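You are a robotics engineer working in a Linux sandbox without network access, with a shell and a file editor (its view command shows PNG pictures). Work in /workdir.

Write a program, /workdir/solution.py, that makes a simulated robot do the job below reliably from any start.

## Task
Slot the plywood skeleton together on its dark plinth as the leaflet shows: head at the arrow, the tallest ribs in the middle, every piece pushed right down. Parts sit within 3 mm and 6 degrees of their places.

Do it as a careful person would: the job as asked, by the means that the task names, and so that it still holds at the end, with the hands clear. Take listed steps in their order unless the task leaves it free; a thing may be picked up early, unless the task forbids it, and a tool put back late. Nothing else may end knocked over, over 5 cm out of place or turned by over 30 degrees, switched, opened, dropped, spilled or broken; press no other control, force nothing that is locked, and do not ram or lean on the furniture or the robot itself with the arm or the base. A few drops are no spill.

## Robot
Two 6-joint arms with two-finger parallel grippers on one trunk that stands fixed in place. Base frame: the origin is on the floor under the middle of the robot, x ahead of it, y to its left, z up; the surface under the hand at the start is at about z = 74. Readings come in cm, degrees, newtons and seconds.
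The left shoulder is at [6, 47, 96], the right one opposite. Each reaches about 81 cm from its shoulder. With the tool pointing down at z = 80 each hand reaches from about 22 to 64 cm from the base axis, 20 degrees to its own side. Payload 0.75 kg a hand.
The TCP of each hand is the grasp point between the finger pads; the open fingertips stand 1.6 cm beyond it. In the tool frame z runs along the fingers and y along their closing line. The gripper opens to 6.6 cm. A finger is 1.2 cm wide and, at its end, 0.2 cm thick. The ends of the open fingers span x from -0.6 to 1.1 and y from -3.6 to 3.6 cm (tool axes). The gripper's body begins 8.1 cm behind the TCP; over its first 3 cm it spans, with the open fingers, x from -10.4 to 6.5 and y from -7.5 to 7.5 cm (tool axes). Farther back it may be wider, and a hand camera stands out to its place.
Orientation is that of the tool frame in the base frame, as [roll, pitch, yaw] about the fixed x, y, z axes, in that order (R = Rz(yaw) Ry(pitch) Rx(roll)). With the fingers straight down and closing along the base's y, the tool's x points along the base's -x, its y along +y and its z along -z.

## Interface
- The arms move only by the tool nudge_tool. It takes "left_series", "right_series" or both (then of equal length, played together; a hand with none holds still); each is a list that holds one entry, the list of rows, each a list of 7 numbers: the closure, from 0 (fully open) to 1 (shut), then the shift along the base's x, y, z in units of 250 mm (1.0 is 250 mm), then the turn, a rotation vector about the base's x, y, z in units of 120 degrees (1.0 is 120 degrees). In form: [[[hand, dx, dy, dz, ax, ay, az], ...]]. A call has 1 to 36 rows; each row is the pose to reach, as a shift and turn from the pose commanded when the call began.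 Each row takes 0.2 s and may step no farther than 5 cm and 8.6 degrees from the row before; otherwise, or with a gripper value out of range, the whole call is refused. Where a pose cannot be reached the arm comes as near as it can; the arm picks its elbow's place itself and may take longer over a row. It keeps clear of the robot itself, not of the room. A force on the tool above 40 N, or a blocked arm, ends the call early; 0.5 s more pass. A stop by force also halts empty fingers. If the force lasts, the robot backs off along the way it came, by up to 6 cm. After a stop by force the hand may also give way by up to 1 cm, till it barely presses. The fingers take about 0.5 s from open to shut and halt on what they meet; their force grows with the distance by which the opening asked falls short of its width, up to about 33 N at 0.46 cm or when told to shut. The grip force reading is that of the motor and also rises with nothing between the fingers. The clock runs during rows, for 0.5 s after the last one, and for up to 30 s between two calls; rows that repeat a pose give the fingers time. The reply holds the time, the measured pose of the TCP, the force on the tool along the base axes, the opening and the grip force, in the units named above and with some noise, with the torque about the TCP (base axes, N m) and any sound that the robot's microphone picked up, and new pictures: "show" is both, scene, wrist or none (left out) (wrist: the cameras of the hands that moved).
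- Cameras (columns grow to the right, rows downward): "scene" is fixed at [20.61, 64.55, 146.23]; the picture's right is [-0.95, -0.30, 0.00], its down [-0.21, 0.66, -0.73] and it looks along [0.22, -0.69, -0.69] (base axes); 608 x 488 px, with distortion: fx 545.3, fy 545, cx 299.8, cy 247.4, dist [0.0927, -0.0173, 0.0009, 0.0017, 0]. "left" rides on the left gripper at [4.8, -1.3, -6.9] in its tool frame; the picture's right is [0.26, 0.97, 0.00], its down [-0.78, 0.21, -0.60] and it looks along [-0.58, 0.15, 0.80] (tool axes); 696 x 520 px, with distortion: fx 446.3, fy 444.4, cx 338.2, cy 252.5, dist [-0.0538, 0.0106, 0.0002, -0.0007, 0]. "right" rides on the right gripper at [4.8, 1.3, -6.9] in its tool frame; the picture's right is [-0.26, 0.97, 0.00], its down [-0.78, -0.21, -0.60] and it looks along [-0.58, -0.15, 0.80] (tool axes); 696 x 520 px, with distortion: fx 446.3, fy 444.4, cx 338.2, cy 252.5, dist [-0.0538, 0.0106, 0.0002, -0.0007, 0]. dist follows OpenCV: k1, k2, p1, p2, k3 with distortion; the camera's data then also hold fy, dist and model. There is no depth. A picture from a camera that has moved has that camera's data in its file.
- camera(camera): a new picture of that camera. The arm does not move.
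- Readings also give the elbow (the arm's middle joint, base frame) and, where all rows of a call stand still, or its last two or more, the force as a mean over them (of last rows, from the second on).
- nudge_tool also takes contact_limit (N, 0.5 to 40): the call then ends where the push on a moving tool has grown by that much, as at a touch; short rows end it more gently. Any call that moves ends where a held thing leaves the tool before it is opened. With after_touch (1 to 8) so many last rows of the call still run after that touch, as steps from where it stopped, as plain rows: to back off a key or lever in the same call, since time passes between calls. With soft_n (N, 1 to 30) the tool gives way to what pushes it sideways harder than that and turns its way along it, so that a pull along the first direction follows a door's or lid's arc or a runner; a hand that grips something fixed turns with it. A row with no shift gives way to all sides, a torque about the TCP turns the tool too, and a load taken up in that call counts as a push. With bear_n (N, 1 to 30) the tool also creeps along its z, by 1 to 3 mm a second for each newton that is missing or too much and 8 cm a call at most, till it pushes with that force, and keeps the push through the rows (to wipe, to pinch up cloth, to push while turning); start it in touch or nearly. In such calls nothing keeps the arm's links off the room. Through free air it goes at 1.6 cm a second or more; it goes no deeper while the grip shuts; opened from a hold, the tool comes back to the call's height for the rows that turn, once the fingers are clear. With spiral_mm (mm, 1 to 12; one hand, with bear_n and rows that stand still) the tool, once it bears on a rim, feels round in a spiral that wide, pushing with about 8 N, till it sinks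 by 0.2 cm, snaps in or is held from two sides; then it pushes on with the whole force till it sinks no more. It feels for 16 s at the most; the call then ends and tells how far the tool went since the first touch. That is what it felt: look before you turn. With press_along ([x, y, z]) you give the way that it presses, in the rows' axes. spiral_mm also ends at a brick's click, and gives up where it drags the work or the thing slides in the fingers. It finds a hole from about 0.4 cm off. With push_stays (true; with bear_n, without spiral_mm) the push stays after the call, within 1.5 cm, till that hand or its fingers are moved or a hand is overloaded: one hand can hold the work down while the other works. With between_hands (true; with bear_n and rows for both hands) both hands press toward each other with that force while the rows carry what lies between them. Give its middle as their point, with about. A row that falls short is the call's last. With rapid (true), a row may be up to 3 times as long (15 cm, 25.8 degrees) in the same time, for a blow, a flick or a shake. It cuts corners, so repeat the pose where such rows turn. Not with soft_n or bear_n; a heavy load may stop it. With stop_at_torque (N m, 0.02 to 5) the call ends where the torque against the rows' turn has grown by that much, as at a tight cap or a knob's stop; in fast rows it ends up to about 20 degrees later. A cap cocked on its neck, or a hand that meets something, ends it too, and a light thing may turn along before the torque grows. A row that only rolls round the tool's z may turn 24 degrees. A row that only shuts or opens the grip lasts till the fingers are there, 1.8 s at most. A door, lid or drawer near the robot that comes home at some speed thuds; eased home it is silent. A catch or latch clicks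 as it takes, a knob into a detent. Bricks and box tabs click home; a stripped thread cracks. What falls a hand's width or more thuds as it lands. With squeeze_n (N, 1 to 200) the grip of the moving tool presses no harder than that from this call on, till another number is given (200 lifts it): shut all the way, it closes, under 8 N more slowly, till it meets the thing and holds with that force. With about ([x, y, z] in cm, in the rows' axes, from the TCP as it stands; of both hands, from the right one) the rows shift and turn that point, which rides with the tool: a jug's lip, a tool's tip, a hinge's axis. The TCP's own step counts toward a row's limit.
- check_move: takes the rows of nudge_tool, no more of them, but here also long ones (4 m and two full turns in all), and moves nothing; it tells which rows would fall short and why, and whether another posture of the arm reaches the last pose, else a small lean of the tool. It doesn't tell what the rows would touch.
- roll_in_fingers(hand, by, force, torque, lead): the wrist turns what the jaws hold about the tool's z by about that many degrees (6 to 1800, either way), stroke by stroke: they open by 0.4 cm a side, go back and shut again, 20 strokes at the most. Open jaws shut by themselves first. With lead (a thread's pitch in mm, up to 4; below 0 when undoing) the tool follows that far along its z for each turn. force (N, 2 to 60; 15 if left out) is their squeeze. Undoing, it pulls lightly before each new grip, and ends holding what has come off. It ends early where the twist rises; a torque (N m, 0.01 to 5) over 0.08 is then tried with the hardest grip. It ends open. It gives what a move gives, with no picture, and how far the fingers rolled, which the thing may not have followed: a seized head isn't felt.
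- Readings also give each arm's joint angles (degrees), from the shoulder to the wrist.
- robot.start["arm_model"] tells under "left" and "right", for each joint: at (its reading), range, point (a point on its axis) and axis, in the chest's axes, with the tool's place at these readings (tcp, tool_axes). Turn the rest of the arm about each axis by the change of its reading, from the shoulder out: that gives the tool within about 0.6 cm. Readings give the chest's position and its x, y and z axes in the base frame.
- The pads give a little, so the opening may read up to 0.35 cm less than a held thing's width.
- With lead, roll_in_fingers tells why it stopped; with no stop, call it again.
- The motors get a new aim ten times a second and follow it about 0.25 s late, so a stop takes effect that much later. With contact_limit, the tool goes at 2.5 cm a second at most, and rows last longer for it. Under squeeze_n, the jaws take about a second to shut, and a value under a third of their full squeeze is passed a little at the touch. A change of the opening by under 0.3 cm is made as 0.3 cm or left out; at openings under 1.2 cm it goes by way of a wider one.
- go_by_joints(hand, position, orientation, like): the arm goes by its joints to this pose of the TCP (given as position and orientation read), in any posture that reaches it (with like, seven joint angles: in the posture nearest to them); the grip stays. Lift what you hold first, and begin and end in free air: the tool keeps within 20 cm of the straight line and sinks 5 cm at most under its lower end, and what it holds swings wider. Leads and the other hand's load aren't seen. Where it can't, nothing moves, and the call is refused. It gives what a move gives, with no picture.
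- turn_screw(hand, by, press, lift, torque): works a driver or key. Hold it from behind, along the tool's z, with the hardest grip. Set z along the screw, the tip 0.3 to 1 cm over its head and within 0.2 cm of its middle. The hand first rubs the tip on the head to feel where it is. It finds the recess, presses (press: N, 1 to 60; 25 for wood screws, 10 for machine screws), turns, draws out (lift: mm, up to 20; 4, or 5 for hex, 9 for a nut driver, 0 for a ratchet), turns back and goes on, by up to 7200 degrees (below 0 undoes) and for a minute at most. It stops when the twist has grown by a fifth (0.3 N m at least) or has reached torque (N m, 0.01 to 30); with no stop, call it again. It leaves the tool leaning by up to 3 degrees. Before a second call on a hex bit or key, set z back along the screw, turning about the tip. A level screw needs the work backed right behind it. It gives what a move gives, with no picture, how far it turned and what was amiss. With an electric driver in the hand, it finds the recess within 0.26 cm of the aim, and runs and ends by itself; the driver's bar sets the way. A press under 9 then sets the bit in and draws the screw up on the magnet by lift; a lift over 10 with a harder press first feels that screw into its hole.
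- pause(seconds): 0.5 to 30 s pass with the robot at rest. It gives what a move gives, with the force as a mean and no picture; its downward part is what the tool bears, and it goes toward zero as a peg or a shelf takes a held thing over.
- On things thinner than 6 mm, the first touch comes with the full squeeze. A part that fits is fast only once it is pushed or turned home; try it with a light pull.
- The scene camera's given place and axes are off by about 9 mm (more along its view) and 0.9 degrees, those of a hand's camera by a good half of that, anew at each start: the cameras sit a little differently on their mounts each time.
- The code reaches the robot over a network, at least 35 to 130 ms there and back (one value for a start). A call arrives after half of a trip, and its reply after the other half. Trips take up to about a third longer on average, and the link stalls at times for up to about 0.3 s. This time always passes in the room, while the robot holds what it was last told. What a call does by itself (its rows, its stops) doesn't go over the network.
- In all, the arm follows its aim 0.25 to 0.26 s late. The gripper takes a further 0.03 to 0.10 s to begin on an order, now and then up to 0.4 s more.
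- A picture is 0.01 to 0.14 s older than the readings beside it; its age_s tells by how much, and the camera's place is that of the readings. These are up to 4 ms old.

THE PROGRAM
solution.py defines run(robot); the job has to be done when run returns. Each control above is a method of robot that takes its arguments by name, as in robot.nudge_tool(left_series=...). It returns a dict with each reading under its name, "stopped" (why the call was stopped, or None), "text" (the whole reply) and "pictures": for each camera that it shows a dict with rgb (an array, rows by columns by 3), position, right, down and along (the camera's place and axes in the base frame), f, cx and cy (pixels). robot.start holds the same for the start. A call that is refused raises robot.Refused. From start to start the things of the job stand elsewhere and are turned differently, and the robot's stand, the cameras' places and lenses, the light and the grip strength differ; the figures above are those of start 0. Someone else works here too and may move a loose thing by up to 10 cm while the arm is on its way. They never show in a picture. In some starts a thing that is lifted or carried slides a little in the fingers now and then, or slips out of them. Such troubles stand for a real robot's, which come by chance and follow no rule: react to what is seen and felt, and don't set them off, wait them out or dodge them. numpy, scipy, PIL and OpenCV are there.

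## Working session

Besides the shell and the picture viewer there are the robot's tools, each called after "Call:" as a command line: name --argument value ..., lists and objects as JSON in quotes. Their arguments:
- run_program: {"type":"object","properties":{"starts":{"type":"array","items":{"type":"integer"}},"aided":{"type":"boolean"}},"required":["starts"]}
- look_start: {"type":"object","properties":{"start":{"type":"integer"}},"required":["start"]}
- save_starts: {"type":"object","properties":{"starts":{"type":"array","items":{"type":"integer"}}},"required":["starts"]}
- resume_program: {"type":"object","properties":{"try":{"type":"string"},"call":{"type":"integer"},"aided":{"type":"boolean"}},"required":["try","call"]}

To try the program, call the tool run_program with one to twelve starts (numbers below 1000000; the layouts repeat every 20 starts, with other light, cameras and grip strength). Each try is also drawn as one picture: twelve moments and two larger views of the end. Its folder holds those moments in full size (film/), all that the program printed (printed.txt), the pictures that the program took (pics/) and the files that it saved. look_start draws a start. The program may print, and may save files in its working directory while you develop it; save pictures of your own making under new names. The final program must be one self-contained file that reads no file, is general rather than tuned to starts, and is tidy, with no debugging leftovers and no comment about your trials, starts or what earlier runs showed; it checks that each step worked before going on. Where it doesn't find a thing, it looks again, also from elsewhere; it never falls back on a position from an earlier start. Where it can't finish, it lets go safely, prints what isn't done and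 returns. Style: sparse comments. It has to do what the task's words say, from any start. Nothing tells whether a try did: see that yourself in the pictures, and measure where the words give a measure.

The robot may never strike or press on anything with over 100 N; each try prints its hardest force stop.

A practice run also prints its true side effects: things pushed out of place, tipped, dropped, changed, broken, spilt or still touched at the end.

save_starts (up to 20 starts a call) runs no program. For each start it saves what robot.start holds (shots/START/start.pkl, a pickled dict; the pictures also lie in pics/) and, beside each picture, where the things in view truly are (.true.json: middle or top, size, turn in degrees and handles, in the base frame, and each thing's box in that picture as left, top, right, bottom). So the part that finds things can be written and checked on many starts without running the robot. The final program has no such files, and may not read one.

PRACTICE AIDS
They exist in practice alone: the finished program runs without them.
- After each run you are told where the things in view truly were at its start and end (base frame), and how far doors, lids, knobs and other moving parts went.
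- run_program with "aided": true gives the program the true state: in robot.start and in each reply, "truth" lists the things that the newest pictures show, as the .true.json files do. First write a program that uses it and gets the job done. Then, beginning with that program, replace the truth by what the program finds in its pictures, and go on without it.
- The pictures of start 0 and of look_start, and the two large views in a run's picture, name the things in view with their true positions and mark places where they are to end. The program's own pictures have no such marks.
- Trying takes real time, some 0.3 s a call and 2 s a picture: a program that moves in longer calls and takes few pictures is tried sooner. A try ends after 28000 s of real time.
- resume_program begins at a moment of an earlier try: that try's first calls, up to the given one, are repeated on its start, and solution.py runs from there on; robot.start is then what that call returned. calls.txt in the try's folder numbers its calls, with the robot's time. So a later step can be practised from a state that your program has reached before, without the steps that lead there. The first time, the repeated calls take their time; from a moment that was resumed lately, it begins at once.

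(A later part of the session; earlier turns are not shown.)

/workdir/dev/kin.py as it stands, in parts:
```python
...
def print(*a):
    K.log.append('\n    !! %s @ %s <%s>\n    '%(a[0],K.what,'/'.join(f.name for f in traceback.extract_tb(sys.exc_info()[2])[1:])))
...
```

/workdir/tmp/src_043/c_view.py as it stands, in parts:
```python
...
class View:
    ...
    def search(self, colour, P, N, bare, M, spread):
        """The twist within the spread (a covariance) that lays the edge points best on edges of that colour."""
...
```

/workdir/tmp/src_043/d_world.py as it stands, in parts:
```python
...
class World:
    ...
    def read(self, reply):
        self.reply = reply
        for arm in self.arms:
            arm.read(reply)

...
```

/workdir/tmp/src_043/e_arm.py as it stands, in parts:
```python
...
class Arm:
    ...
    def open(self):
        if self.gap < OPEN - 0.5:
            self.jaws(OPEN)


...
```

```bash
cd /workdir; cat src/e_arm.py
```

```text
# ---------------------------------------------------------------- arms

JOINTS = [0, 1, 3, 4, 5, 6]
TIPS = shift(0.39, 0, 1.52)
DOWN = turn(y=180)
WRIST = (-0.39, 0, -21.5)
OPEN, EMPTY, LONGEST = 6.6, 0.2, 59.3
WANDER = np.array([0.07, 0.07, 0.07, 0.17, 0.17, 0.17])
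AIM = np.array([0.05, 0.05, 0.12, 0.15, 0.15, 0.05])
IN_HAND = np.array([0.15, 0.05, 0.15, 1.5, 2.5, 1.8])


class Arm:
    """Poses are those of the hand's frame (between the fingertips), as the filter believes them."""

    def __init__(self, world, side):
        self.world, self.side, self.sign = world, side, 1 if side == 'left' else -1
        start = world.robot.start
        model, chest = start['arm_model'][side], np.array(start['chest position'])
        self.zero, self.range = np.array(model['at'])[JOINTS], np.array(model['range'])[JOINTS]
        self.pivots, axes = np.array(model['point'])[JOINTS] + chest, np.array(model['axis'])[JOINTS]
        self.axes = axes / norm(axes, axis=1)[:, None]
        self.tool = pose(model['tcp'] + chest, Rotation.from_matrix(np.transpose(model['tool_axes'])).as_matrix())
        self.errors = world.allot(np.array([2, 2, 2, 2, 2, 2, 0, 1, 1.5, 1.5, 1.5, 0.0]))
        self.wander = world.allot(WANDER)
        self.q, self.opening, self.mount_found, self.failed = self.zero, OPEN, False, []
        self.key = self.posed = self.view = None
        self.read(start)
        self.home, self.aim, self.aim_doubt = self.q, self.q + 0.75 * self.friction(self.q)[0], np.diag(AIM ** 2)
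        picture = start['pictures'][side]
        given = pose(picture['position'], np.c_[picture['right'], picture['down'], picture['along']])
        mount = inv(self.reading @ TIPS) @ given
        mount = pose((4.4, -1.26 * self.sign, -8.435), Rotation.from_matrix(mount[:3, :3]).as_matrix())
        self.camera = Body(world, 'camera').attach(self, mount, (0.4, 0.4, 0.65, 0.4, 0.4, 0.4))
        self.fingers, self.palm = [finger(1), finger(-1)], palm(self.sign)

    def chain(self, q):
        """The tool's pose, and each joint's axis and a point on it."""
        R, t, axes, pivots = np.eye(3), np.zeros(3), [], []
        for axis, pivot, angle in zip(self.axes, self.pivots, q - self.zero):
            axes.append(R @ axis)
            pivots.append(R @ pivot + t)
            step = rot(axis * angle)
            t, R = t + R @ (pivot - step @ pivot), R @ step
        return pose(t, R) @ self.tool, np.array(axes), np.array(pivots)

    @staticmethod
    def levers(axes, pivots, point):
        return (axes[:, 0] * (point[1] - pivots[:, 1]) - axes[:, 1] * (point[0] - pivots[:, 0])) / 40

    def hand(self, q):
        T, axes, pivots = self.chain(q)
        errors, levers = self.world.x[self.errors], self.levers(axes, pivots, T[:3, 3])
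        T, axes, pivots = self.chain(q + errors[:6] - errors[6:] * levers)
        return T @ TIPS @ twist(self.world.x[self.wander]), axes, pivots, levers

    def pose(self):
        key = self.q.tobytes() + self.world.x[self.errors.start:self.wander.stop].tobytes()
        if key != self.key:
            self.key, self.posed = key, self.hand(self.q)
        return self.posed[0].copy()

    def jacobian(self):
        J = np.zeros((6, len(self.world.x)))
        J[:, self.wander] = adjoint(self.pose())
        _, axes, pivots, levers = self.posed
        screws = np.c_[np.cross(pivots, axes) * RAD, axes].T
        J[:, self.errors] = np.c_[screws, -screws * levers]
        return J

    def pieces(self, T=None, gap=None):
        T, gap = self.pose() if T is None else T, self.gap if gap is None else gap
        return [(self.palm, T)] + [(shape, T @ shift(y=side * gap / 2)) for side, shape in zip((1, -1), self.fingers)]

    def load(self):
        return next((body for body in self.world.bodies if body.parent is self), None)

    def hold(self, part, local):
        part.attach(self, local, IN_HAND, inv(local))

    def cloud(self, gap=None, loaded=True):
        """Points on the hand and on what it holds, in the hand's frame."""
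        items = self.pieces(np.eye(4), gap) + [(body.shape, body.local()) for body in [self.load()] if body and loaded]
        return np.vstack([apply(T, shape.points) for shape, T in items])

    def sweep(self):
        """The cloud, and where the long backbone would hang after a slide in the fingers."""
        if not (load := self.load()) or load.name != 'backbone':
            return self.cloud()
        held = apply(load.local(), load.shape.points)
        return np.r_[self.cloud(), held - np.outer(0.7 + 0.07 * norm(held, axis=1), load.local()[:3, 2])]

    def links(self, q):
        pivots = self.hand(q)[2]
        return np.r_[np.linspace(pivots[1], pivots[2], 10), np.linspace(pivots[2], pivots[4], 12)]

    def stretch(self, T):
        return norm(apply(T, WRIST) - self.pivots[1])

    def reach(self, T, margin=1.0):
        """Joint angles that reach the pose with something to spare, or None."""
        if not 22 < self.stretch(T) < LONGEST + 2.5:
            return None
        q, miss = self.solve(T, self.home)
        shoulder, wrist = self.chain(q)[2][[1, 4]]
        spare = min((q - self.range[:, 0]).min(), (self.range[:, 1] - q).min(), q[4] - 12, wrist[0] - 1,
                    4 + 4 * (LONGEST - norm(wrist - shoulder)))
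        return q if miss < 0.1 and spare > 4 * margin else None

    def solve(self, goal, q, model=None):
        """Joint angles for the pose, starting from q, and by how much they miss it."""
        weights = np.array([1, 1, 1, 0.35, 0.35, 0.35])
        for _ in range(40):
            T, axes, pivots = (model or self.hand)(q)[:3]
            miss = offset(T, goal) * weights
            J = np.c_[np.cross(axes, T[:3, 3] - pivots) * RAD, axes].T * weights[:, None]
            step = np.linalg.solve(J.T @ J + 2e-4 * np.eye(6), J.T @ miss)
            q, before = np.clip(q + step / max(1, abs(step).max() / 20), *self.range.T), q
            if abs(q - before).max() < 0.01:
                break
        return q, norm(miss)

    def read(self, reply):
        turned = Rotation.from_euler('xyz', reply[self.side + '_orientation'], degrees=True)
        self.reading = pose(reply[self.side + '_position'], turned.as_matrix())
        self.gap = reply[self.side + '_finger_gap']
        q = self.solve(self.reading, np.array(reply[self.side + '_joint angles'])[JOINTS], self.chain)[0]
        world, kept = self.world, np.exp(-(norm(q - self.q) + 0.2) / 40)
        world.x[self.wander] *= kept
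        world.P[self.wander] *= kept
        world.P[:, self.wander] *= kept
        world.P[self.wander, self.wander] += np.diag((1 - kept ** 2) * WANDER ** 2)
        self.q = q

    def friction(self, q):
        """The aim that holds each joint against its weight, and the further aim that sets it moving."""
        T, axes, pivots = self.chain(q)
        lever = self.levers(axes, pivots, 0.6 * T[:3, 3] + 0.4 * pivots[4])
        slack = (0.16, 0.3, 0.35, 0.1, 0.2, 0.19) + abs(lever) * (0, 0.68, 0.1, 0.45, 0.3, 0)
        return lever * (0, 1.15, 0.45, 1.3, 0.7, 0), slack

    def aim_for(self, q, ways):
        weight, slack = self.friction(q)
        return q + weight + ways * slack

    def learn_aim(self, ways):
        """Rows are steps from a commanded pose that no reading tells; a free move sharpens the guess of it."""
        T, axes, pivots = self.chain(self.q)
        joints = np.linalg.pinv(np.c_[np.cross(axes, T[:3, 3] - pivots) * RAD, axes @ T[:3, :3]].T)
        H = joints * abs(ways)[:, None]
        gain = self.aim_doubt @ H.T @ np.linalg.inv(H @ self.aim_doubt @ H.T + 0.3 ** 2 * np.eye(6))
        self.aim = self.aim - joints @ gain @ np.clip(self.aim - self.aim_for(self.q, ways), -2, 2)
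        self.aim_doubt = self.aim_doubt - gain @ H @ self.aim_doubt

    def play(self, aims, **options):
        """Sends joint aims as rows."""
        poses, before = [], self.chain(self.aim)[0]
        for aim in aims:
            T = self.chain(aim)[0]
            d = offset(before, T)
            count = int(max(norm(d[:3]) / 4.8, norm(d[3:]) / 8.3)) + 1
            poses += [moved(before, d * (i + 1) / count) for i in range(count)]
            before = T
        before = self.chain(self.aim)[0]
        for part in np.array_split(poses, (len(poses) + 35) // 36):
            rows = [[1 - self.opening / OPEN, *(offset(before, T) / np.repeat((25, 120), 3)).tolist()] for T in part]
            try:
                reply = self.world.robot.nudge_tool(**{self.side + '_series': [rows]}, **options)
            except self.world.robot.Refused as refusal:
                raise Trouble(f'a move of the {self.side} arm was refused: {refusal}')
            self.world.read(reply)
            before = part[-1]
            if reply['stopped']:
                for arm in self.world.arms:
                    arm.aim, arm.aim_doubt = arm.q, np.diag(AIM ** 2)
                raise Trouble(f'the {self.side} arm was {reply["stopped"]}')
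            if 'out of reach' in reply['text']:
                self.aim, self.aim_doubt = self.aim_for(self.q, 0), np.diag((8 * AIM) ** 2)
                raise Trouble(f'the {self.side} arm fell short')
        self.aim = aims[-1]
        if (part := self.load()) and self.gap < EMPTY:
            part.parent = None
            raise Trouble(f'the {part.name} slipped out of the fingers')

    def glide(self, path):
        """Moves through close joint angles, taking up each joint's slack where it turns round."""
        start = before = mark = self.q
        ways, aims = np.zeros(6), []
        for q in path:
            going = abs(q - mark) > 0.045
            turned = going & (np.sign(q - mark) != ways)
            ways, mark = np.where(going, np.sign(q - mark), ways), np.where(going, q, mark)
            if not aims and len(path) > 1 and turned[1:3].any():
                aims.append(self.aim_for(before, 0.8 * ways))
            aims.append(self.aim_for(q, ways))
            before = q
        self.play(aims + aims[-1:] * int(norm(before - start) > 4))
        return ways

    def follow(self, poses):
        path = [self.q]
        for T in poses:
            path.append(self.solve(T, path[-1])[0])
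        self.glide(path[1:])

    def move(self, goal, step=1.0):
        here = self.pose()
        d = offset(here, goal)
        count = max(int(max(norm(d[:3]), norm(d[3:]) / 3) / step + 0.99), 1)
        self.follow([moved(here, d * (i + 1) / count) for i in range(count)])

    def miss(self, goal, point=(0, 0, 0)):
        return norm(offset(self.pose() @ pose(point), goal @ pose(point)) * (1, 1, 0.4, 0.06, 0.06, 0.06))

    def settle(self, goal, within, point=(0, 0, 0), tries=5):
        """Moves until that point of the hand is within the distance of its goal."""
        for _ in range(tries):
            if self.miss(goal, point) < within:
                break
            self.move(goal)

    def jaws(self, opening, squeeze=200):
        """As the fingers open from a hold, the arm stops pushing."""
        aim = self.aim_for(self.q, 0) if opening and not self.opening else self.aim
        self.opening = float(np.clip(opening, 0, OPEN))
        self.play([aim] * 2, squeeze_n=squeeze)

    def open(self):
        if self.gap < OPEN - 0.5:
            self.jaws(OPEN)


def hand_at(p, yaw, tilt):
    """Fingers down, then tilted to point toward the heading `yaw`; the camera trails on the near side."""
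    return pose(p) @ turn(z=yaw) @ turn(y=-tilt) @ DOWN
```

```bash
cd /workdir; cat dev/final.py; cat dev/tr.sh; cat dev/trace.py; cat dev/x_stop.py; ls runs | tail -50; df -h . | tail -1
```

```text
exec(open('/workdir/dev/state.py').read())
for pat in sys.argv[1:]:
  for d in sorted(glob.glob('/workdir/runs/'+pat)):
    run=d.split('/')[-1];S=[s for s in read_states(run) if s['tag']=='check']
    if not S: continue
    job,_=state(run,S[-1]['n'],'check')
    if job.due(): print(run,'incomplete');continue
    idx=[i for i,e in enumerate(job.log[:job.n+1]) if e[0]=='camera'][-4:]
    views=views_of(job,idx[0],job.n);job.check(views)
    E=np.array([untwist(about(-np.array([0,0,p.part.shape.height/2]),inv(job.plinth.pose()@p.nominal)@p.part.pose())) for p in job.places])
    D=norm(E[:,:3],axis=1)*10;A=norm(E[:,3:],axis=1)
    print(run,'mm %.1f@%d deg %.1f@%d'%(D.max(),D.argmax(),A[:13].max(),A[:13].argmax()),'neck',E[13,3:].round(1),'skulls',E[14,3:].round(1),E[15,3:].round(1),A[13:].round(1),flush=True)
    _cache.clear()
#!/bin/sh
# tr.sh run from to : compact trace
awk -v a=$2 -v b=$3 '$1+0>=a && $1+0<=b && $2~/s$/' /workdir/runs/$1/trace.txt | sed -E 's/ q [-0-9. ]+->/ ->/; s/ sd [0-9. ]+base/ b/; s/^([0-9]+) [0-9]+s +/\1 /; s/-0\.0 /0 /g; s/ 0\.0 / 0 /g' | cut -c1-130


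# ---- dev tracing
LOG = open('trace.txt', 'w', buffering=1) if os.getcwd() != '/workdir' else open('/workdir/tmp/trace.txt', 'w', buffering=1)
SEE = 'see' if os.getcwd() != '/workdir' else '/workdir/tmp/see'
os.makedirs(SEE, exist_ok=True)
_sf = open('states.pkl' if os.getcwd() != '/workdir' else os.devnull, 'wb')
class Dbg: move = None; n = 0; job = None; skip = 0; tries = []; hook = None; last = 0
def F(v, k=2): return ' '.join('%.*f' % (k, x) for x in np.ravel(v))
def E6(e): return F(e[:3] * 10, 1) + ' |' + F(e[3:], 1)
def note(*a):
    w = Dbg.job.world
    LOG.write(' '.join(map(str, ('%d %.0fs' % (len(w.robot.log) - 1, w.reply['time_s']), *a))) + '\n')
_print = print
def print(*a):
    _print(len(Dbg.job.world.robot.log) - 1, *a); note('PRINT', *a)
    if sys.exc_info()[0]: traceback.print_exc(file=LOG)
def _overlay(world, view, point=None):
    scene = world.known(); world.draw(view, scene); C = inv(view.arm.camera.pose())
    im = (255 * (view.rgb / 255.) ** .75).astype(np.uint8)
    for i, b in enumerate(scene):
        M = C @ b.pose(); P = view.samples(b.shape, M, i, 5)[0]
        for x, y in np.round(view.pixels(apply(M, P))).astype(int): im[y, x] = (0, 255, 255) if b.shape.colour == 'wood' else (255, 0, 255)
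    return im[::-1, ::-1, ::-1]
def wrap(cls, name=None):
    def deco(f):
        if name is None: old = globals()[cls]; globals()[cls] = lambda *a, **k: f(old, *a, **k)
        else: old = getattr(cls, name); setattr(cls, name, lambda *a, **k: f(old, *a, **k))
    return deco
AB = lambda n: {'tallest rib': 'A', 'tall rib': 'B', 'short rib': 'C', 'shortest rib': 'D'}.get(n, n[0])
def show(m):
    L = m.grip.held
    return '%s %s w%.1f(%.1f,%.1f)t%.0f c%.1f' % (m.part.name, m.arm.side[0].upper(), m.grip.width, L[0, 3], L[2, 3], -np.arcsin(L[2, 0]) / RAD, m.cost)
def _doubt(w, part, base, seat):
    H = adjoint(shift(*-seat)) @ w.relative(part, base); return np.sqrt(np.diag(H @ w.P @ H.T))
@wrap(Job, '__init__')
def _(old, job, robot):
    Dbg.job = job; old(job, robot)
    if RESUME:
        S = [s for s in read_states(RESUME[0]) if s['n'] == RESUME[1] and s['tag'] != 'see'][0]
        _restore(job, S, robot.now); Dbg.skip = 2 * (S['tag'] == 'plan')
@wrap('see')
def _(old, arm, base, *more):
    job = Dbg.job; _dump(job, _sf, 'see'); s = old(arm, base, *more); m = Dbg.move; n = len(job.world.robot.log) - 1
    cv2.imwrite('%s/%04d.jpg' % (SEE, n), _overlay(job.world, arm.view), [1, 88])
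    e = ''
    if m and m.place and base is m.place.base and (m.part.root() is base or m.part.parent is m.arm): e = ' err ' + E6(m.place.error(m.part)) + (' sunk %.1f' % (10 * (inv(m.place.pose()) @ base.pose() @ m.place.nominal)[2, 3]) if m.place.overhangs else '') + ' sd ' + F(_doubt(job.world, m.part, base, m.place.seat)[:3] * 10, 1) + ' base ' + F(base.local()[:2, 3]) + ' %.1f' % heading(base.local())
    note(' see', arm.side[0], ''.join('-' if v is None else 'X' if v == 0 else str(min(int(v * 10), 9)) for v in s.values()) + e)
    return s
@wrap('pick')
def _(old, m, *a):
    Dbg.move = None; note('PICK', show(m)); old(m, *a); note(' gap %.2f' % m.arm.gap, E6(untwist(m.part.local() @ m.grip.held)))
    if Dbg.hook: Dbg.hook(m)
@wrap('hand_over')
def _(old, giver, choices):
    Dbg.move = None; note('HANDOVER'); m = old(giver, choices); note(' took', show(m), 'gap %.2f' % m.arm.gap, E6(untwist(m.part.local() @ m.grip.held))); return m
@wrap('find_stray')
def _(old, world, views, part, *a):
    r = old(world, views, part, *a); T = part.pose(); note(' find_stray', part.name, r, F(apply(T, (0, 0, part.shape.height / 2))) + ' n ' + F(T[:3, 1]) + ' up ' + F(T[:3, 2]) if r else ''); return r
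@wrap('plan')
def _(old, *a): Dbg.move = None; _dump(Dbg.job, _sf, 'plan'); return old(*a)
@wrap(Job, 'put_back')
def _(old, job):
    if Dbg.skip: Dbg.skip -= 1; return
    Dbg.move = None
    if any(a.load() for a in job.world.arms) or Dbg.last != len(job.world.robot.log): _dump(job, _sf, 'stow'); note('STOW')
    Dbg.last = len(job.world.robot.log); old(job)
@wrap(Job, 'take_stock')
def _(old, job, stray):
    if Dbg.skip: Dbg.skip -= 1; return
    Dbg.move = None; _dump(job, _sf, 'stock'); note('STOCK'); old(job, stray)
    note(' racks', [''.join(AB(p.name) + ('' if p.name[:2] != 'sk' else '+-'[int((job.plinth.pose()[:3, 1] @ p.pose()[:3, 0]) < 0)]) for p in sorted((p for p in job.parts if p.parent is r), key=lambda p: abs(p.pose()[1, 3] - job.plinth.pose()[1, 3]))) for r in job.racks], [a.mount_found for a in job.world.arms])
@wrap('name_parts')
def _(old, world, views, racks, parts):
    _dump(Dbg.job, _sf, 'name'); old(world, views, racks, parts); note(' names views', len(views), 'unnamed', [p.name for p in parts if not p.parent])
@wrap(Job, 'check')
def _(old, job, views):
    _dump(job, _sf, 'check'); f = old(job, views); P = [p for p in job.places if p.part]
    if P:
        E = np.array([untwist(about(-p.seat, inv(job.plinth.pose() @ p.nominal) @ p.part.pose())) for p in P]); note('CHECK faults', [p.name for p in f], 'worst', E6(abs(E).max(0)), 'at', abs(E).argmax(0))
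        for i, v in enumerate(recalled(job.world, views)): cv2.imwrite('%s/%04d.jpg' % (SEE, 9000 + i), _overlay(job.world, v), [1, 88])
    return f
@wrap(Fitting, 'run')
def _(old, f):
    m = Dbg.move = f.move; note('PUT', m.place.base.name, F(m.place.nominal[:2, 3], 1)); Dbg.tries.append([AB(m.part.name), 0]); old(f)
@wrap(Fitting, 'hover')
def _(old, f): Dbg.tries[-1][1] += 1; old(f)
@wrap(Fitting, 'lower')
def _(old, f, lift, *a):
    if lift == 1.75 and f.error()[2] < 1.6: Dbg.tries[-1][0] += "'"
    old(f, lift, *a)
@wrap('find_at')
def _(old, world, views, part, *a):
    r = old(world, views, part, *a); r and note(' find_at', part.name, r); return r
@wrap(Arm, 'glide')
def _(old, arm, path, *a, **k):
    ways = old(arm, path, *a, **k); m = Dbg.move
    if m and m.place and m.arm is arm and m.part.parent is arm:
        note('  mv%d lag %s q %s -> %s' % (len(path), F(offset(arm.hand(path[-1])[0], arm.pose())[:3] * 10, 1), F(arm.q - path[-1], 1), E6(m.place.error(m.part))))
    return ways
@wrap('take_vantage')
def _(old, arm, poses):
    r = old(arm, poses)
    if not r: note(' vantage none of', len(poses)); return r
    C = r[0] @ arm.camera.local(); d = (C @ turn(z=-90) @ turn(y=7))[:3, 2]; m = Dbg.move
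    note(' vantage yaw %.0f dip %.0f dist %.0f of %d' % (np.arctan2(d[1], d[0]) / RAD, -np.arcsin(d[2]) / RAD, norm(C[:3, 3] - m.place.pose()[:3, 3]) if m else 0, len(poses))); return r
_run = run
def run(robot):
    t = time.time(); now = robot.start
    robot = Recorder(robot, *(REPLAY or (RESUME and (f'/workdir/runs/{RESUME[0]}/log.pkl', RESUME[1]))))
    if RESUME:
        for e in robot.old[1:]: robot.log.append(e)
        robot.now = next(e[2] for e in robot.old[::-1] if 'left_position' in e[2])
    try: _run(robot)
    except Exception: _print(traceback.format_exc().splitlines()[-1]); traceback.print_exc(file=LOG)
    finally: _print('real %.0f cpu %.0f' % (time.time() - t, time.process_time()), ' '.join('%s%d' % tuple(x) for x in Dbg.tries))
import sys
REPLAY = RESUME = ()
@wrap('plan')
def _(old, *a):
    if sum(bool(p.part) for p in Dbg.job.places) >= STOP: raise KeyboardInterrupt
    return old(*a)
_r2 = run
def run(robot):
    try: _r2(robot)
    except KeyboardInterrupt: pass
032_start82
032_start83
032_start84
032_start85
032_start97
032_start99
033_start83
034_start83
035_start1
035_start2
035_start3
035_start4
035_start6
035_start7
036_start10
036_start11
036_start13
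036_start14
036_start20
036_start25
036_start9
037_start120
037_start121
037_start122
037_start123
037_start124
037_start125
037_start131
038_start122
039_start122
040_start122
041_start1
041_start13
041_start16
041_start18
041_start2
041_start6
041_start8
042_start16
043_start1
044_start0
044_start12
044_start15
044_start17
044_start19
044_start23
044_start5
045_start13
046_start13
047_start13
/dev/vda        252G   29G   53G  35% /
```

```bash
cd /workdir; grep -n "PUT\|PICK" runs/041_start13/trace.txt | tail -4; dev/tr.sh 041_start13 770 830
```

```text
518:715 1224s PICK skull half R w0.6(-1.3,2.0)t0 c0.3
521:723 1238s PUT rack 1.2 10.8
561:766 1284s PICK skull half L w0.6(-1.3,2.0)t5 c0.7
564:776 1306s PUT plinth -13.4 1.4
776 gap 0.49 -0.1 0 0.4 |0.0 -0.1 0.0
776 PUT plinth -13.4 1.4
777 mv28 lag 1.0 -0.2 -1.0 -> -0.1 1.0 38.1 |0.0 0.2 0.2
779 vantage yaw 56 dip 28 dist 28 of 11
780 see l 988-----------898 err 0.2 -1.4 36.2 |-0.3 0.3 0.6 sunk -0.1 b 47.95 6.80 -97.9
781 see r -89-9999-9-8--899 err 0.2 -1.3 35.8 |-0.3 0.4 0.6 sunk -0.5 b 47.90 6.80 -97.9
782 mv1 lag 0.2 -1.0 0 -> 1.0 0.4 28.5 |-0.1 -0.1 0.1
783 see l 988-----------898 err 1.0 0.4 28.6 |-0.1 -0.1 0.1 sunk -0.5 b 47.88 6.80 -97.9
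784 see r -89-9999-9-8--988 err 1.2 0.5 28.3 |-0.2 -0.2 0 sunk -0.5 b 47.88 6.80 -97.9
785 mv1 lag -1.0 0.1 -1.0 -> 0.1 -1.0 27.0 |-0.1 -0.1 0.0
786 mv1 lag -0.5 0.8 0.3 -> -0.8 -0.6 28.3 |0.1 0.2 0.1
787 mv1 lag -0.4 0.7 0.4 -> -0.7 -0.5 28.4 |0.1 0.2 0.1
788 mv1 lag -0.3 0.6 0.5 -> -0.6 -0.4 28.5 |0.1 0.2 0.1
789 mv4 lag -0.1 0.7 -0.6 -> -0.7 -0.1 16.9 |0.2 0.2 0.2
790 see l 978-----------899 err -0.6 -0.2 16.9 |0.2 -0.1 0.1 sunk -0.7 b 47.88 6.76 -97.9
791 see r 989-9999-9-8--988 err -0.7 -0.1 17.0 |0.2 0 0.2 sunk -0.4 b 47.88 6.81 -97.9
793 mv3 lag -0.5 0.6 -0.9 -> -0.5 -0.6 6.6 |-0.1 -0.2 -0.2
794 see l 98------------888 err 0 -0.5 6.3 |0.1 -0.3 -0.2 sunk -0.6 b 47.86 6.80 -98.0
795 see r 979-9999-9-8--887 err -0.1 -0.4 6.5 |0.0 -0.2 -0.1 sunk -0.4 b 47.86 6.77 -97.9
796 mv1 lag -0.3 0.3 -1.2 -> -0.2 -0.4 4.3 |-0.1 0.1 -0.1
797 see l 98------------898 err 0 -0.4 4.1 |0.0 0 -0.2 sunk -0.8 b 47.88 6.78 -97.9
798 see r 979-9999-9-8--887 err 0 0 4.5 |-0.2 -0.1 -0.2 sunk -0.5 b 47.84 6.77 -98.1
799 mv1 lag 1.9 -1.0 -0.5 -> 0.7 2.1 3.0 |0.3 -0.3 0.1
800 see l 99------------998 err -0.5 0.8 4.9 |0.7 -0.2 0.1 sunk 1.4 b 47.88 6.74 -98.0
801 see r 989-9999-9-8--797 err -0.1 0.6 3.9 |0.7 -0.2 0.1 sunk 0.7 b 47.88 6.76 -97.8
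802 mv1 lag 2.5 -1.1 0.1 -> 0.8 2.8 1.6 |0.5 -0.2 0.1
803 see l 98------------998 err 0.3 0.8 3.4 |-0.5 -2.1 -0.4 sunk 1.4 b 47.90 6.77 -97.9
804 see r 989-8999-9-9--796 err 0.4 0.7 4.0 |-0.6 -2.4 -0.5 sunk 2.2 b 47.82 6.76 -98.1
807 see r 9X9-XXXX-X-8--6X7 err 0.1 0.1 1.8 |-3.9 -5.3 -0.7 sunk 2.1 b 47.96 6.86 -97.3
810 vantage yaw 26 dip 58 dist 19 of 21
812 vantage yaw -32 dip 42 dist 26 of 13
815 vantage yaw 36 dip 28 dist 24 of 8
817 vantage yaw 27 dip 58 dist 32 of 21
818 CHECK faults [] worst 0.9 1.0 0.3 |3.7 5.4 2.2 at [12  7  3 15 15  7]
818 STOW
819 PRINT The skeleton is complete.
```

```bash
cd /workdir; cat > tmp/skroll.py <<'EOF'
import glob,re
for f in sorted(glob.glob('runs/0[234]*/trace.txt')):
    L=open(f).read().splitlines()
    idx=[i for i,l in enumerate(L) if ' PICK skull' in l]
    for i in idx:
        j=i+1
        while j<len(L) and ' PICK' not in L[j] and 'CHECK' not in L[j] and 'STO' not in L[j]: j+=1
        seg=L[i:j]
        if not any('PUT plinth' in l for l in seg): continue
        mv=[k for k,l in enumerate(seg) if ' mv' in l]
        sees=[k for k,l in enumerate(seg) if ' see' in l and ' err ' in l]
        if not mv or len(sees)<2: continue
        a=re.search(r'lag (\S+ \S+ \S+)',seg[mv[-1]])
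        e=lambda k: re.search(r'err (.*?) (sunk|sd)',seg[k]).group(1)
        print(f.split('/')[1][:3],f.split('start')[1].split('/')[0],seg[0].split('half')[1][:20],'| lag',a.group(1) if a else '','| pre',e(sees[-2]),'| post',e(sees[-1]))
EOF
python tmp/skroll.py | awk '{print}' | tail -75
```

```text
031 76  L w0.6(-1.3,2.0)t10 | lag -0.6 0.5 -0.3 | pre -0.7 0.1 0.9 |0.1 -0.4 0.1 | post 0.6 -0.1 0.7 |0.7 -2.4 0.4
031 77  L w0.6(-1.3,2.0)t5  | lag -0.2 -0.4 -0.4 | pre 0.3 -0.2 0.6 |-0.2 0.1 -0.1 | post -0.2 -0.1 -0.0 |-2.8 -3.7 -0.0
031 77  L w0.6(-1.3,2.0)t10 | lag -0.3 0.5 -0.1 | pre -0.5 -0.3 2.1 |-0.1 -1.0 0.6 | post -0.2 -0.0 0.2 |1.1 -4.6 0.2
031 78  L w0.6(-1.3,2.0)t5  | lag -0.7 -0.7 -0.7 | pre 1.1 -0.6 0.6 |-0.3 0.0 -0.4 | post 0.2 -0.1 -0.0 |0.6 -0.8 -0.3
031 78  L w0.6(-1.3,2.0)t5  | lag 0.1 -0.6 0.7 | pre 0.1 0.1 2.6 |-0.0 -0.1 0.2 | post -0.2 0.3 0.3 |-0.6 -5.9 -0.0
031 79  L w0.6(-1.3,2.0)t5  | lag -0.0 1.0 -2.5 | pre -0.1 0.4 -0.6 |-0.5 0.9 0.8 | post -0.1 -0.0 -0.5 |-1.6 -4.0 1.2
031 79  L w0.6(-1.3,2.0)t5  | lag 0.1 -0.1 -3.2 | pre -1.1 -0.3 8.5 |0.3 -18.6 0.6 | post 0.3 -0.2 12.3 |-0.5 -19.2 -0.6
031 80  L w0.6(-1.3,2.0)t10 | lag -0.6 0.3 -1.7 | pre 0.4 -0.8 1.9 |-0.1 -0.2 -0.4 | post 0.1 -0.2 -0.1 |2.2 -2.8 -0.6
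031 80  L w0.6(-1.3,2.0)t15 | lag 0.0 -0.2 -0.5 | pre 0.3 0.1 1.2 |0.2 0.8 -1.3 | post 0.2 0.0 0.4 |-0.9 -3.8 -0.3
031 91  L w0.6(-1.3,2.0)t20 | lag 1.1 -0.7 0.3 | pre 0.1 0.9 1.1 |0.1 -0.3 0.2 | post 0.2 0.7 -1.2 |2.5 -5.1 0.3
031 91  L w0.6(-1.3,2.0)t25 | lag -0.4 -0.0 -1.5 | pre -0.3 0.1 -0.2 |0.2 -0.3 0.3 | post -0.0 0.4 -0.1 |0.4 -5.3 0.2
032 110  L w0.6(-1.3,2.0)t15 | lag -0.9 0.3 -1.7 | pre -0.3 -0.4 2.2 |-0.3 -0.1 -0.1 | post -0.1 -0.1 0.0 |2.4 -2.2 0.5
032 110  L w0.6(-1.3,2.0)t20 | lag 0.2 0.1 0.2 | pre 0.3 0.1 1.5 |-0.1 -0.1 0.1 | post 0.0 0.6 -0.7 |0.5 -2.8 -0.4
032 82  L w0.6(-1.3,2.0)t10 | lag -0.5 -0.6 0.9 | pre -0.1 -0.4 2.9 |0.0 -1.6 0.2 | post -0.2 -0.1 0.2 |2.6 -2.8 0.2
032 82  L w0.6(-1.3,2.0)t20 | lag -0.5 1.1 0.8 | pre -0.0 0.0 1.7 |-0.1 0.1 0.1 | post 0.2 0.2 -0.2 |0.4 -1.9 0.3
032 84  L w0.6(-1.3,2.0)t5  | lag 0.2 -0.0 0.2 | pre -0.1 0.1 1.5 |-0.1 -0.4 0.1 | post 0.1 -0.1 -0.7 |2.9 -4.8 0.3
032 84  L w0.6(-1.3,2.0)t5  | lag 0.1 0.0 0.6 | pre 0.2 -0.0 2.0 |0.1 0.1 0.1 | post -0.0 0.5 -0.4 |-0.5 -3.5 0.7
032 85  L w0.6(-1.3,2.0)t5  | lag 0.1 0.1 -0.9 | pre -0.0 -0.3 0.2 |0.3 -0.3 0.3 | post 0.1 0.3 -0.9 |0.1 -1.9 1.9
032 85  L w0.6(-1.3,2.0)t10 | lag -0.3 0.2 -0.6 | pre 0.2 -0.1 1.1 |-0.3 0.4 -0.1 | post -0.3 0.1 -0.2 |0.1 -5.5 0.2
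032 97  L w0.6(-1.3,2.0)t5  | lag -0.1 -0.1 -1.0 | pre 0.2 0.0 1.8 |0.1 -0.2 0.1 | post -0.0 0.1 0.4 |-2.1 -2.2 0.0
032 97  L w0.6(-1.3,2.0)t5  | lag -0.2 -0.6 -0.6 | pre 0.2 0.0 0.9 |0.1 0.2 0.1 | post 0.2 -0.2 0.1 |-0.3 -4.9 -0.7
032 99  L w0.6(-1.3,2.0)t5  | lag 0.3 0.3 -0.7 | pre 0.2 0.1 0.8 |0.0 0.3 0.1 | post -0.3 0.0 -0.0 |-1.9 -3.7 0.1
032 99  L w0.6(-1.3,2.0)t5  | lag 0.7 -0.5 0.4 | pre 0.0 0.4 1.7 |0.1 0.4 0.1 | post -0.0 0.5 0.1 |0.7 -5.4 0.5
035 2  L w0.6(-1.3,2.0)t10 | lag -0.3 0.2 -0.3 | pre 0.0 -0.0 1.2 |0.0 -0.1 0.2 | post -0.0 -0.2 -0.0 |2.6 -3.1 0.1
035 2  L w0.6(-1.3,2.0)t20 | lag -0.5 -0.0 -0.5 | pre -0.1 -0.3 0.6 |-0.0 0.1 0.3 | post -0.4 0.1 -0.7 |0.4 -5.1 0.4
035 3  L w0.6(-1.3,2.0)t5  | lag 0.2 -0.0 0.7 | pre -0.8 -0.2 3.6 |-0.7 -8.6 -0.1 | post -0.6 0.2 -0.1 |-2.1 -2.9 0.6
035 3  L w0.6(-1.3,2.0)t5  | lag 0.9 0.0 0.6 | pre 0.1 0.3 1.9 |0.1 0.1 0.2 | post -0.2 -0.1 -0.5 |0.7 -5.5 0.6
035 4  L w0.6(-1.3,2.0)t20 | lag -0.9 0.5 0.2 | pre -0.4 -0.1 1.9 |0.1 0.1 0.1 | post 0.4 0.5 -0.9 |-1.8 -4.2 0.2
035 7  L w0.6(-1.3,2.0)t5  | lag -0.0 -0.7 0.2 | pre 0.1 -0.1 1.0 |0.1 -1.7 -0.2 | post -0.1 -0.4 -0.0 |1.9 -3.3 0.9
035 7  L w0.6(-1.3,2.0)t5  | lag -1.0 0.2 -0.7 | pre 0.2 -0.2 0.4 |-0.1 0.1 -0.1 | post -0.3 0.2 -0.4 |0.6 -5.3 -0.2
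036 10  L w0.6(-1.3,2.0)t30 | lag -0.3 0.2 -0.8 | pre -0.0 0.1 0.8 |0.0 0.1 -0.0 | post -0.7 -0.6 -0.0 |1.5 -3.6 0.9
036 10  L w0.6(-1.3,2.0)t30 | lag 0.2 -0.3 1.7 | pre 0.0 0.0 3.6 |0.2 0.1 0.5 | post -0.2 -0.1 -0.3 |-1.4 -5.7 -0.3
036 13  L w0.6(-0.3,2.7)t10 | lag -1.0 0.0 -2.2 | pre -0.3 -0.2 1.3 |0.1 0.1 -0.1 | post 0.2 -0.2 0.1 |2.5 -2.3 0.3
036 13  L w0.6(-1.3,2.0)t20 | lag -0.2 0.4 -0.6 | pre 0.0 0.0 0.7 |-0.1 -0.3 0.5 | post -0.2 0.2 -0.1 |-0.3 -1.6 1.0
036 20  L w0.6(-1.3,2.0)t10 | lag -0.7 0.5 -2.4 | pre -0.2 -0.3 1.7 |-0.1 0.2 -0.3 | post -0.2 -0.1 -0.0 |2.2 -2.5 -0.5
036 20  L w0.6(-1.3,2.0)t15 | lag -0.5 0.3 -1.2 | pre -0.1 -0.2 0.0 |-0.2 -0.2 0.6 | post -0.3 0.3 -0.5 |0.1 -5.5 0.4
036 25  L w0.6(-1.3,2.0)t5  | lag -1.1 0.5 -1.2 | pre -0.1 -0.2 2.3 |-0.2 -0.0 0.2 | post 0.3 0.3 -0.6 |-0.9 -3.7 1.5
036 25  L w0.6(-1.3,2.0)t10 | lag 0.1 0.1 0.2 | pre 0.1 -0.1 1.5 |0.0 0.1 -0.0 | post 0.1 -0.1 -0.1 |0.8 -3.6 0.4
036 9  L w0.6(-1.3,2.0)t30 | lag -0.0 -0.4 -0.3 | pre 0.1 -0.2 1.0 |-0.0 -0.1 -0.7 | post -1.1 -0.7 -0.3 |2.3 -4.7 0.6
036 9  R w3.5(-1.1,1.8)t-0 | lag 0.1 -0.4 1.1 | pre 0.1 0.1 2.4 |0.2 -0.2 0.2 | post -0.3 1.2 -0.9 |-0.3 -5.2 1.0
037 120  L w0.6(-1.3,2.0)t10 | lag -0.5 0.1 0.1 | pre -0.1 -0.2 1.3 |0.2 -0.2 -0.1 | post -0.1 -0.1 -0.0 |1.8 -2.6 -0.6
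037 120  L w0.6(-1.3,2.0)t15 | lag 0.1 0.4 0.0 | pre 0.0 0.1 1.4 |0.0 -0.7 0.1 | post -0.2 0.4 -0.1 |-0.1 -3.2 0.3
037 121  L w0.6(-1.3,2.0)t5  | lag -0.1 0.1 -0.8 | pre 0.2 0.0 0.7 |0.1 0.3 0.0 | post -0.2 0.0 0.1 |2.4 -4.5 -0.1
037 121  L w0.6(-1.3,2.0)t10 | lag 0.2 0.3 -1.3 | pre 0.2 0.1 0.4 |-0.2 -1.0 0.2 | post 0.1 0.0 0.1 |-0.1 -2.3 0.1
037 122  L w0.6(-1.3,2.0)t10 | lag 0.5 -0.6 1.1 | pre 0.2 0.2 2.3 |0.1 -0.5 -0.2 | post -0.6 -0.3 -1.0 |2.0 -4.4 -0.0
037 122  L w0.6(-1.3,2.0)t20 | lag -0.2 -0.5 -0.5 | pre 0.1 0.2 2.3 |-0.2 -0.2 0.1 | post -0.8 0.1 0.3 |-0.2 -5.4 -0.4
037 123  L w0.6(-1.3,2.0)t5  | lag -0.1 0.2 -0.8 | pre -0.0 -0.5 0.4 |0.3 0.1 0.0 | post -0.3 -0.4 -0.2 |-2.2 -4.6 -0.1
037 123  L w0.6(-1.3,2.0)t5  | lag -0.7 0.7 -0.9 | pre -0.1 -0.0 1.2 |-0.1 -0.3 -0.1 | post -0.2 0.1 -0.2 |-0.3 -4.5 -0.5
037 124  L w0.6(-1.3,2.0)t0  | lag -0.7 -0.1 0.1 | pre 0.7 -0.6 1.6 |0.2 0.3 0.2 | post -0.5 -0.2 -0.2 |2.1 -3.6 0.4
037 124  L w0.6(-1.3,2.0)t10 | lag 0.3 0.1 -0.3 | pre -0.1 -0.0 0.4 |0.0 0.0 0.2 | post 0.1 0.4 0.0 |2.1 -5.5 0.9
037 125  L w0.6(-1.3,2.0)t5  | lag -0.1 -0.5 -1.1 | pre -0.3 -0.4 0.4 |0.4 -0.2 0.1 | post -0.4 0.3 -0.9 |-0.8 -2.6 0.7
037 125  L w0.6(-1.3,2.0)t10 | lag -0.1 0.3 -0.3 | pre -0.1 0.1 1.2 |0.3 0.1 0.0 | post -0.2 0.2 -0.7 |0.1 -5.3 -0.1
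037 131  L w0.6(-1.3,2.0)t20 | lag 0.1 0.8 -0.1 | pre 0.0 0.1 1.1 |0.1 0.0 0.1 | post 0.1 0.0 0.2 |-2.0 -2.7 0.4
037 131  L w0.6(-1.3,2.0)t15 | lag 0.5 -0.6 0.9 | pre 0.6 0.0 1.1 |0.0 -0.4 0.0 | post -0.4 -1.0 -0.6 |0.7 -5.5 0.2
041 13  L w0.6(-1.3,2.0)t5  | lag -0.5 0.2 0.7 | pre 0.1 -0.1 2.4 |0.0 0.2 -0.1 | post -0.1 0.1 -0.7 |1.8 -2.1 -0.7
041 13  L w0.6(-1.3,2.0)t5  | lag 2.5 -1.1 0.1 | pre 0.4 0.7 4.0 |-0.6 -2.4 -0.5 | post 0.1 0.1 1.8 |-3.9 -5.3 -0.7
041 18  L w0.6(-1.3,2.0)t20 | lag 0.9 0.6 -0.2 | pre 0.1 -0.3 2.5 |0.3 -0.8 0.1 | post -0.1 -0.2 -0.7 |2.3 -3.4 0.1
041 18  L w0.6(-1.3,2.0)t20 | lag -0.0 0.4 0.1 | pre -0.0 0.2 1.9 |0.2 0.1 0.1 | post -0.6 0.2 -0.4 |-0.7 -5.8 -0.1
041 2  L w0.6(-1.3,2.0)t15 | lag 0.2 -0.2 0.1 | pre 0.1 -0.0 1.2 |0.1 -0.2 -0.1 | post -0.1 0.1 -0.4 |0.9 -2.1 -1.1
041 2  L w0.6(-1.3,2.0)t20 | lag -0.1 -0.1 0.2 | pre 0.2 0.0 2.3 |0.0 -0.1 -0.0 | post -0.3 0.3 -0.2 |0.1 -1.9 0.8
041 6  L w0.6(-1.3,2.0)t5  | lag -0.5 -0.2 -0.7 | pre -0.1 -0.1 1.1 |-0.1 0.0 -0.5 | post 0.1 -0.0 -0.5 |3.5 -3.1 -0.1
041 6  L w0.6(-1.3,2.0)t0  | lag -0.7 -0.8 0.8 | pre -0.2 -0.3 2.7 |-0.3 -3.8 0.2 | post -0.8 -0.1 -0.6 |-1.1 -5.4 0.3
041 8  L w0.6(-1.3,2.0)t5  | lag -1.2 0.4 -1.7 | pre -0.3 -0.4 1.5 |-0.3 -2.2 0.2 | post 0.0 0.4 -0.4 |-3.4 -3.4 0.6
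041 8  L w0.6(-1.3,2.0)t5  | lag -0.1 -0.0 0.2 | pre 0.3 -0.2 1.3 |0.0 -0.3 0.2 | post -0.1 -0.0 -0.0 |0.0 -1.6 0.3
044 12  L w0.6(-1.3,2.0)t5  | lag -0.3 -0.2 -1.1 | pre -0.1 -0.2 2.0 |-0.0 -0.0 0.0 | post 0.5 0.4 -0.4 |-1.4 -5.0 0.4
044 12  L w0.6(-1.3,2.0)t5  | lag 0.4 -0.5 0.4 | pre 0.2 0.2 1.2 |0.2 -0.3 -0.2 | post -0.4 -0.3 -0.7 |1.2 -5.3 0.2
044 15  L w0.6(-1.3,2.0)t15 | lag -0.7 -0.3 -1.3 | pre -0.1 -0.2 1.3 |-0.3 -0.0 -0.1 | post -0.2 -0.4 0.1 |1.8 -2.6 0.1
044 15  L w0.6(-1.3,2.0)t20 | lag -0.3 -0.1 -1.6 | pre -0.0 -0.3 -0.0 |-0.1 -0.1 0.2 | post -0.3 0.2 -0.3 |0.6 -5.5 -0.3
044 17  L w0.6(-1.3,2.0)t5  | lag -0.2 -0.7 0.7 | pre 0.3 -0.3 2.0 |0.3 -0.0 -0.2 | post -0.3 -0.1 -0.3 |-3.3 -3.1 -0.3
044 17  R w3.5(-1.1,1.8)t0  | lag 0.2 0.1 0.7 | pre -0.0 -0.0 1.5 |-0.1 0.1 -0.0 | post -0.0 -0.0 -0.3 |1.0 -4.4 0.4
044 19  L w0.6(-1.3,2.0)t5  | lag -0.6 -0.1 -0.3 | pre -0.1 -0.1 0.8 |0.1 -0.3 0.3 | post 0.1 0.4 -0.5 |-2.0 -3.8 1.2
044 23  L w0.6(-1.3,2.0)t5  | lag -0.2 -0.5 -0.4 | pre 0.5 -0.9 1.2 |0.3 -0.2 -0.1 | post -0.3 -0.1 0.1 |2.9 -2.7 0.3
044 23  L w0.6(-1.3,2.0)t5  | lag 0.6 -0.1 -1.2 | pre 0.2 -0.1 -0.0 |0.2 -0.1 -0.0 | post -0.0 0.2 0.1 |0.6 -4.9 0.1
044 5  L w0.6(-1.3,2.0)t10 | lag -0.1 -0.2 0.4 | pre -0.1 -0.2 1.7 |-0.0 -0.5 -0.4 | post 0.1 -0.4 -0.9 |2.2 -4.4 -0.4
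044 5  L w0.6(-1.3,2.0)t10 | lag 0.0 -0.5 -0.5 | pre 0.2 0.1 0.9 |-0.0 1.3 -0.0 | post -0.3 0.9 -0.8 |0.9 -5.8 0.1
```

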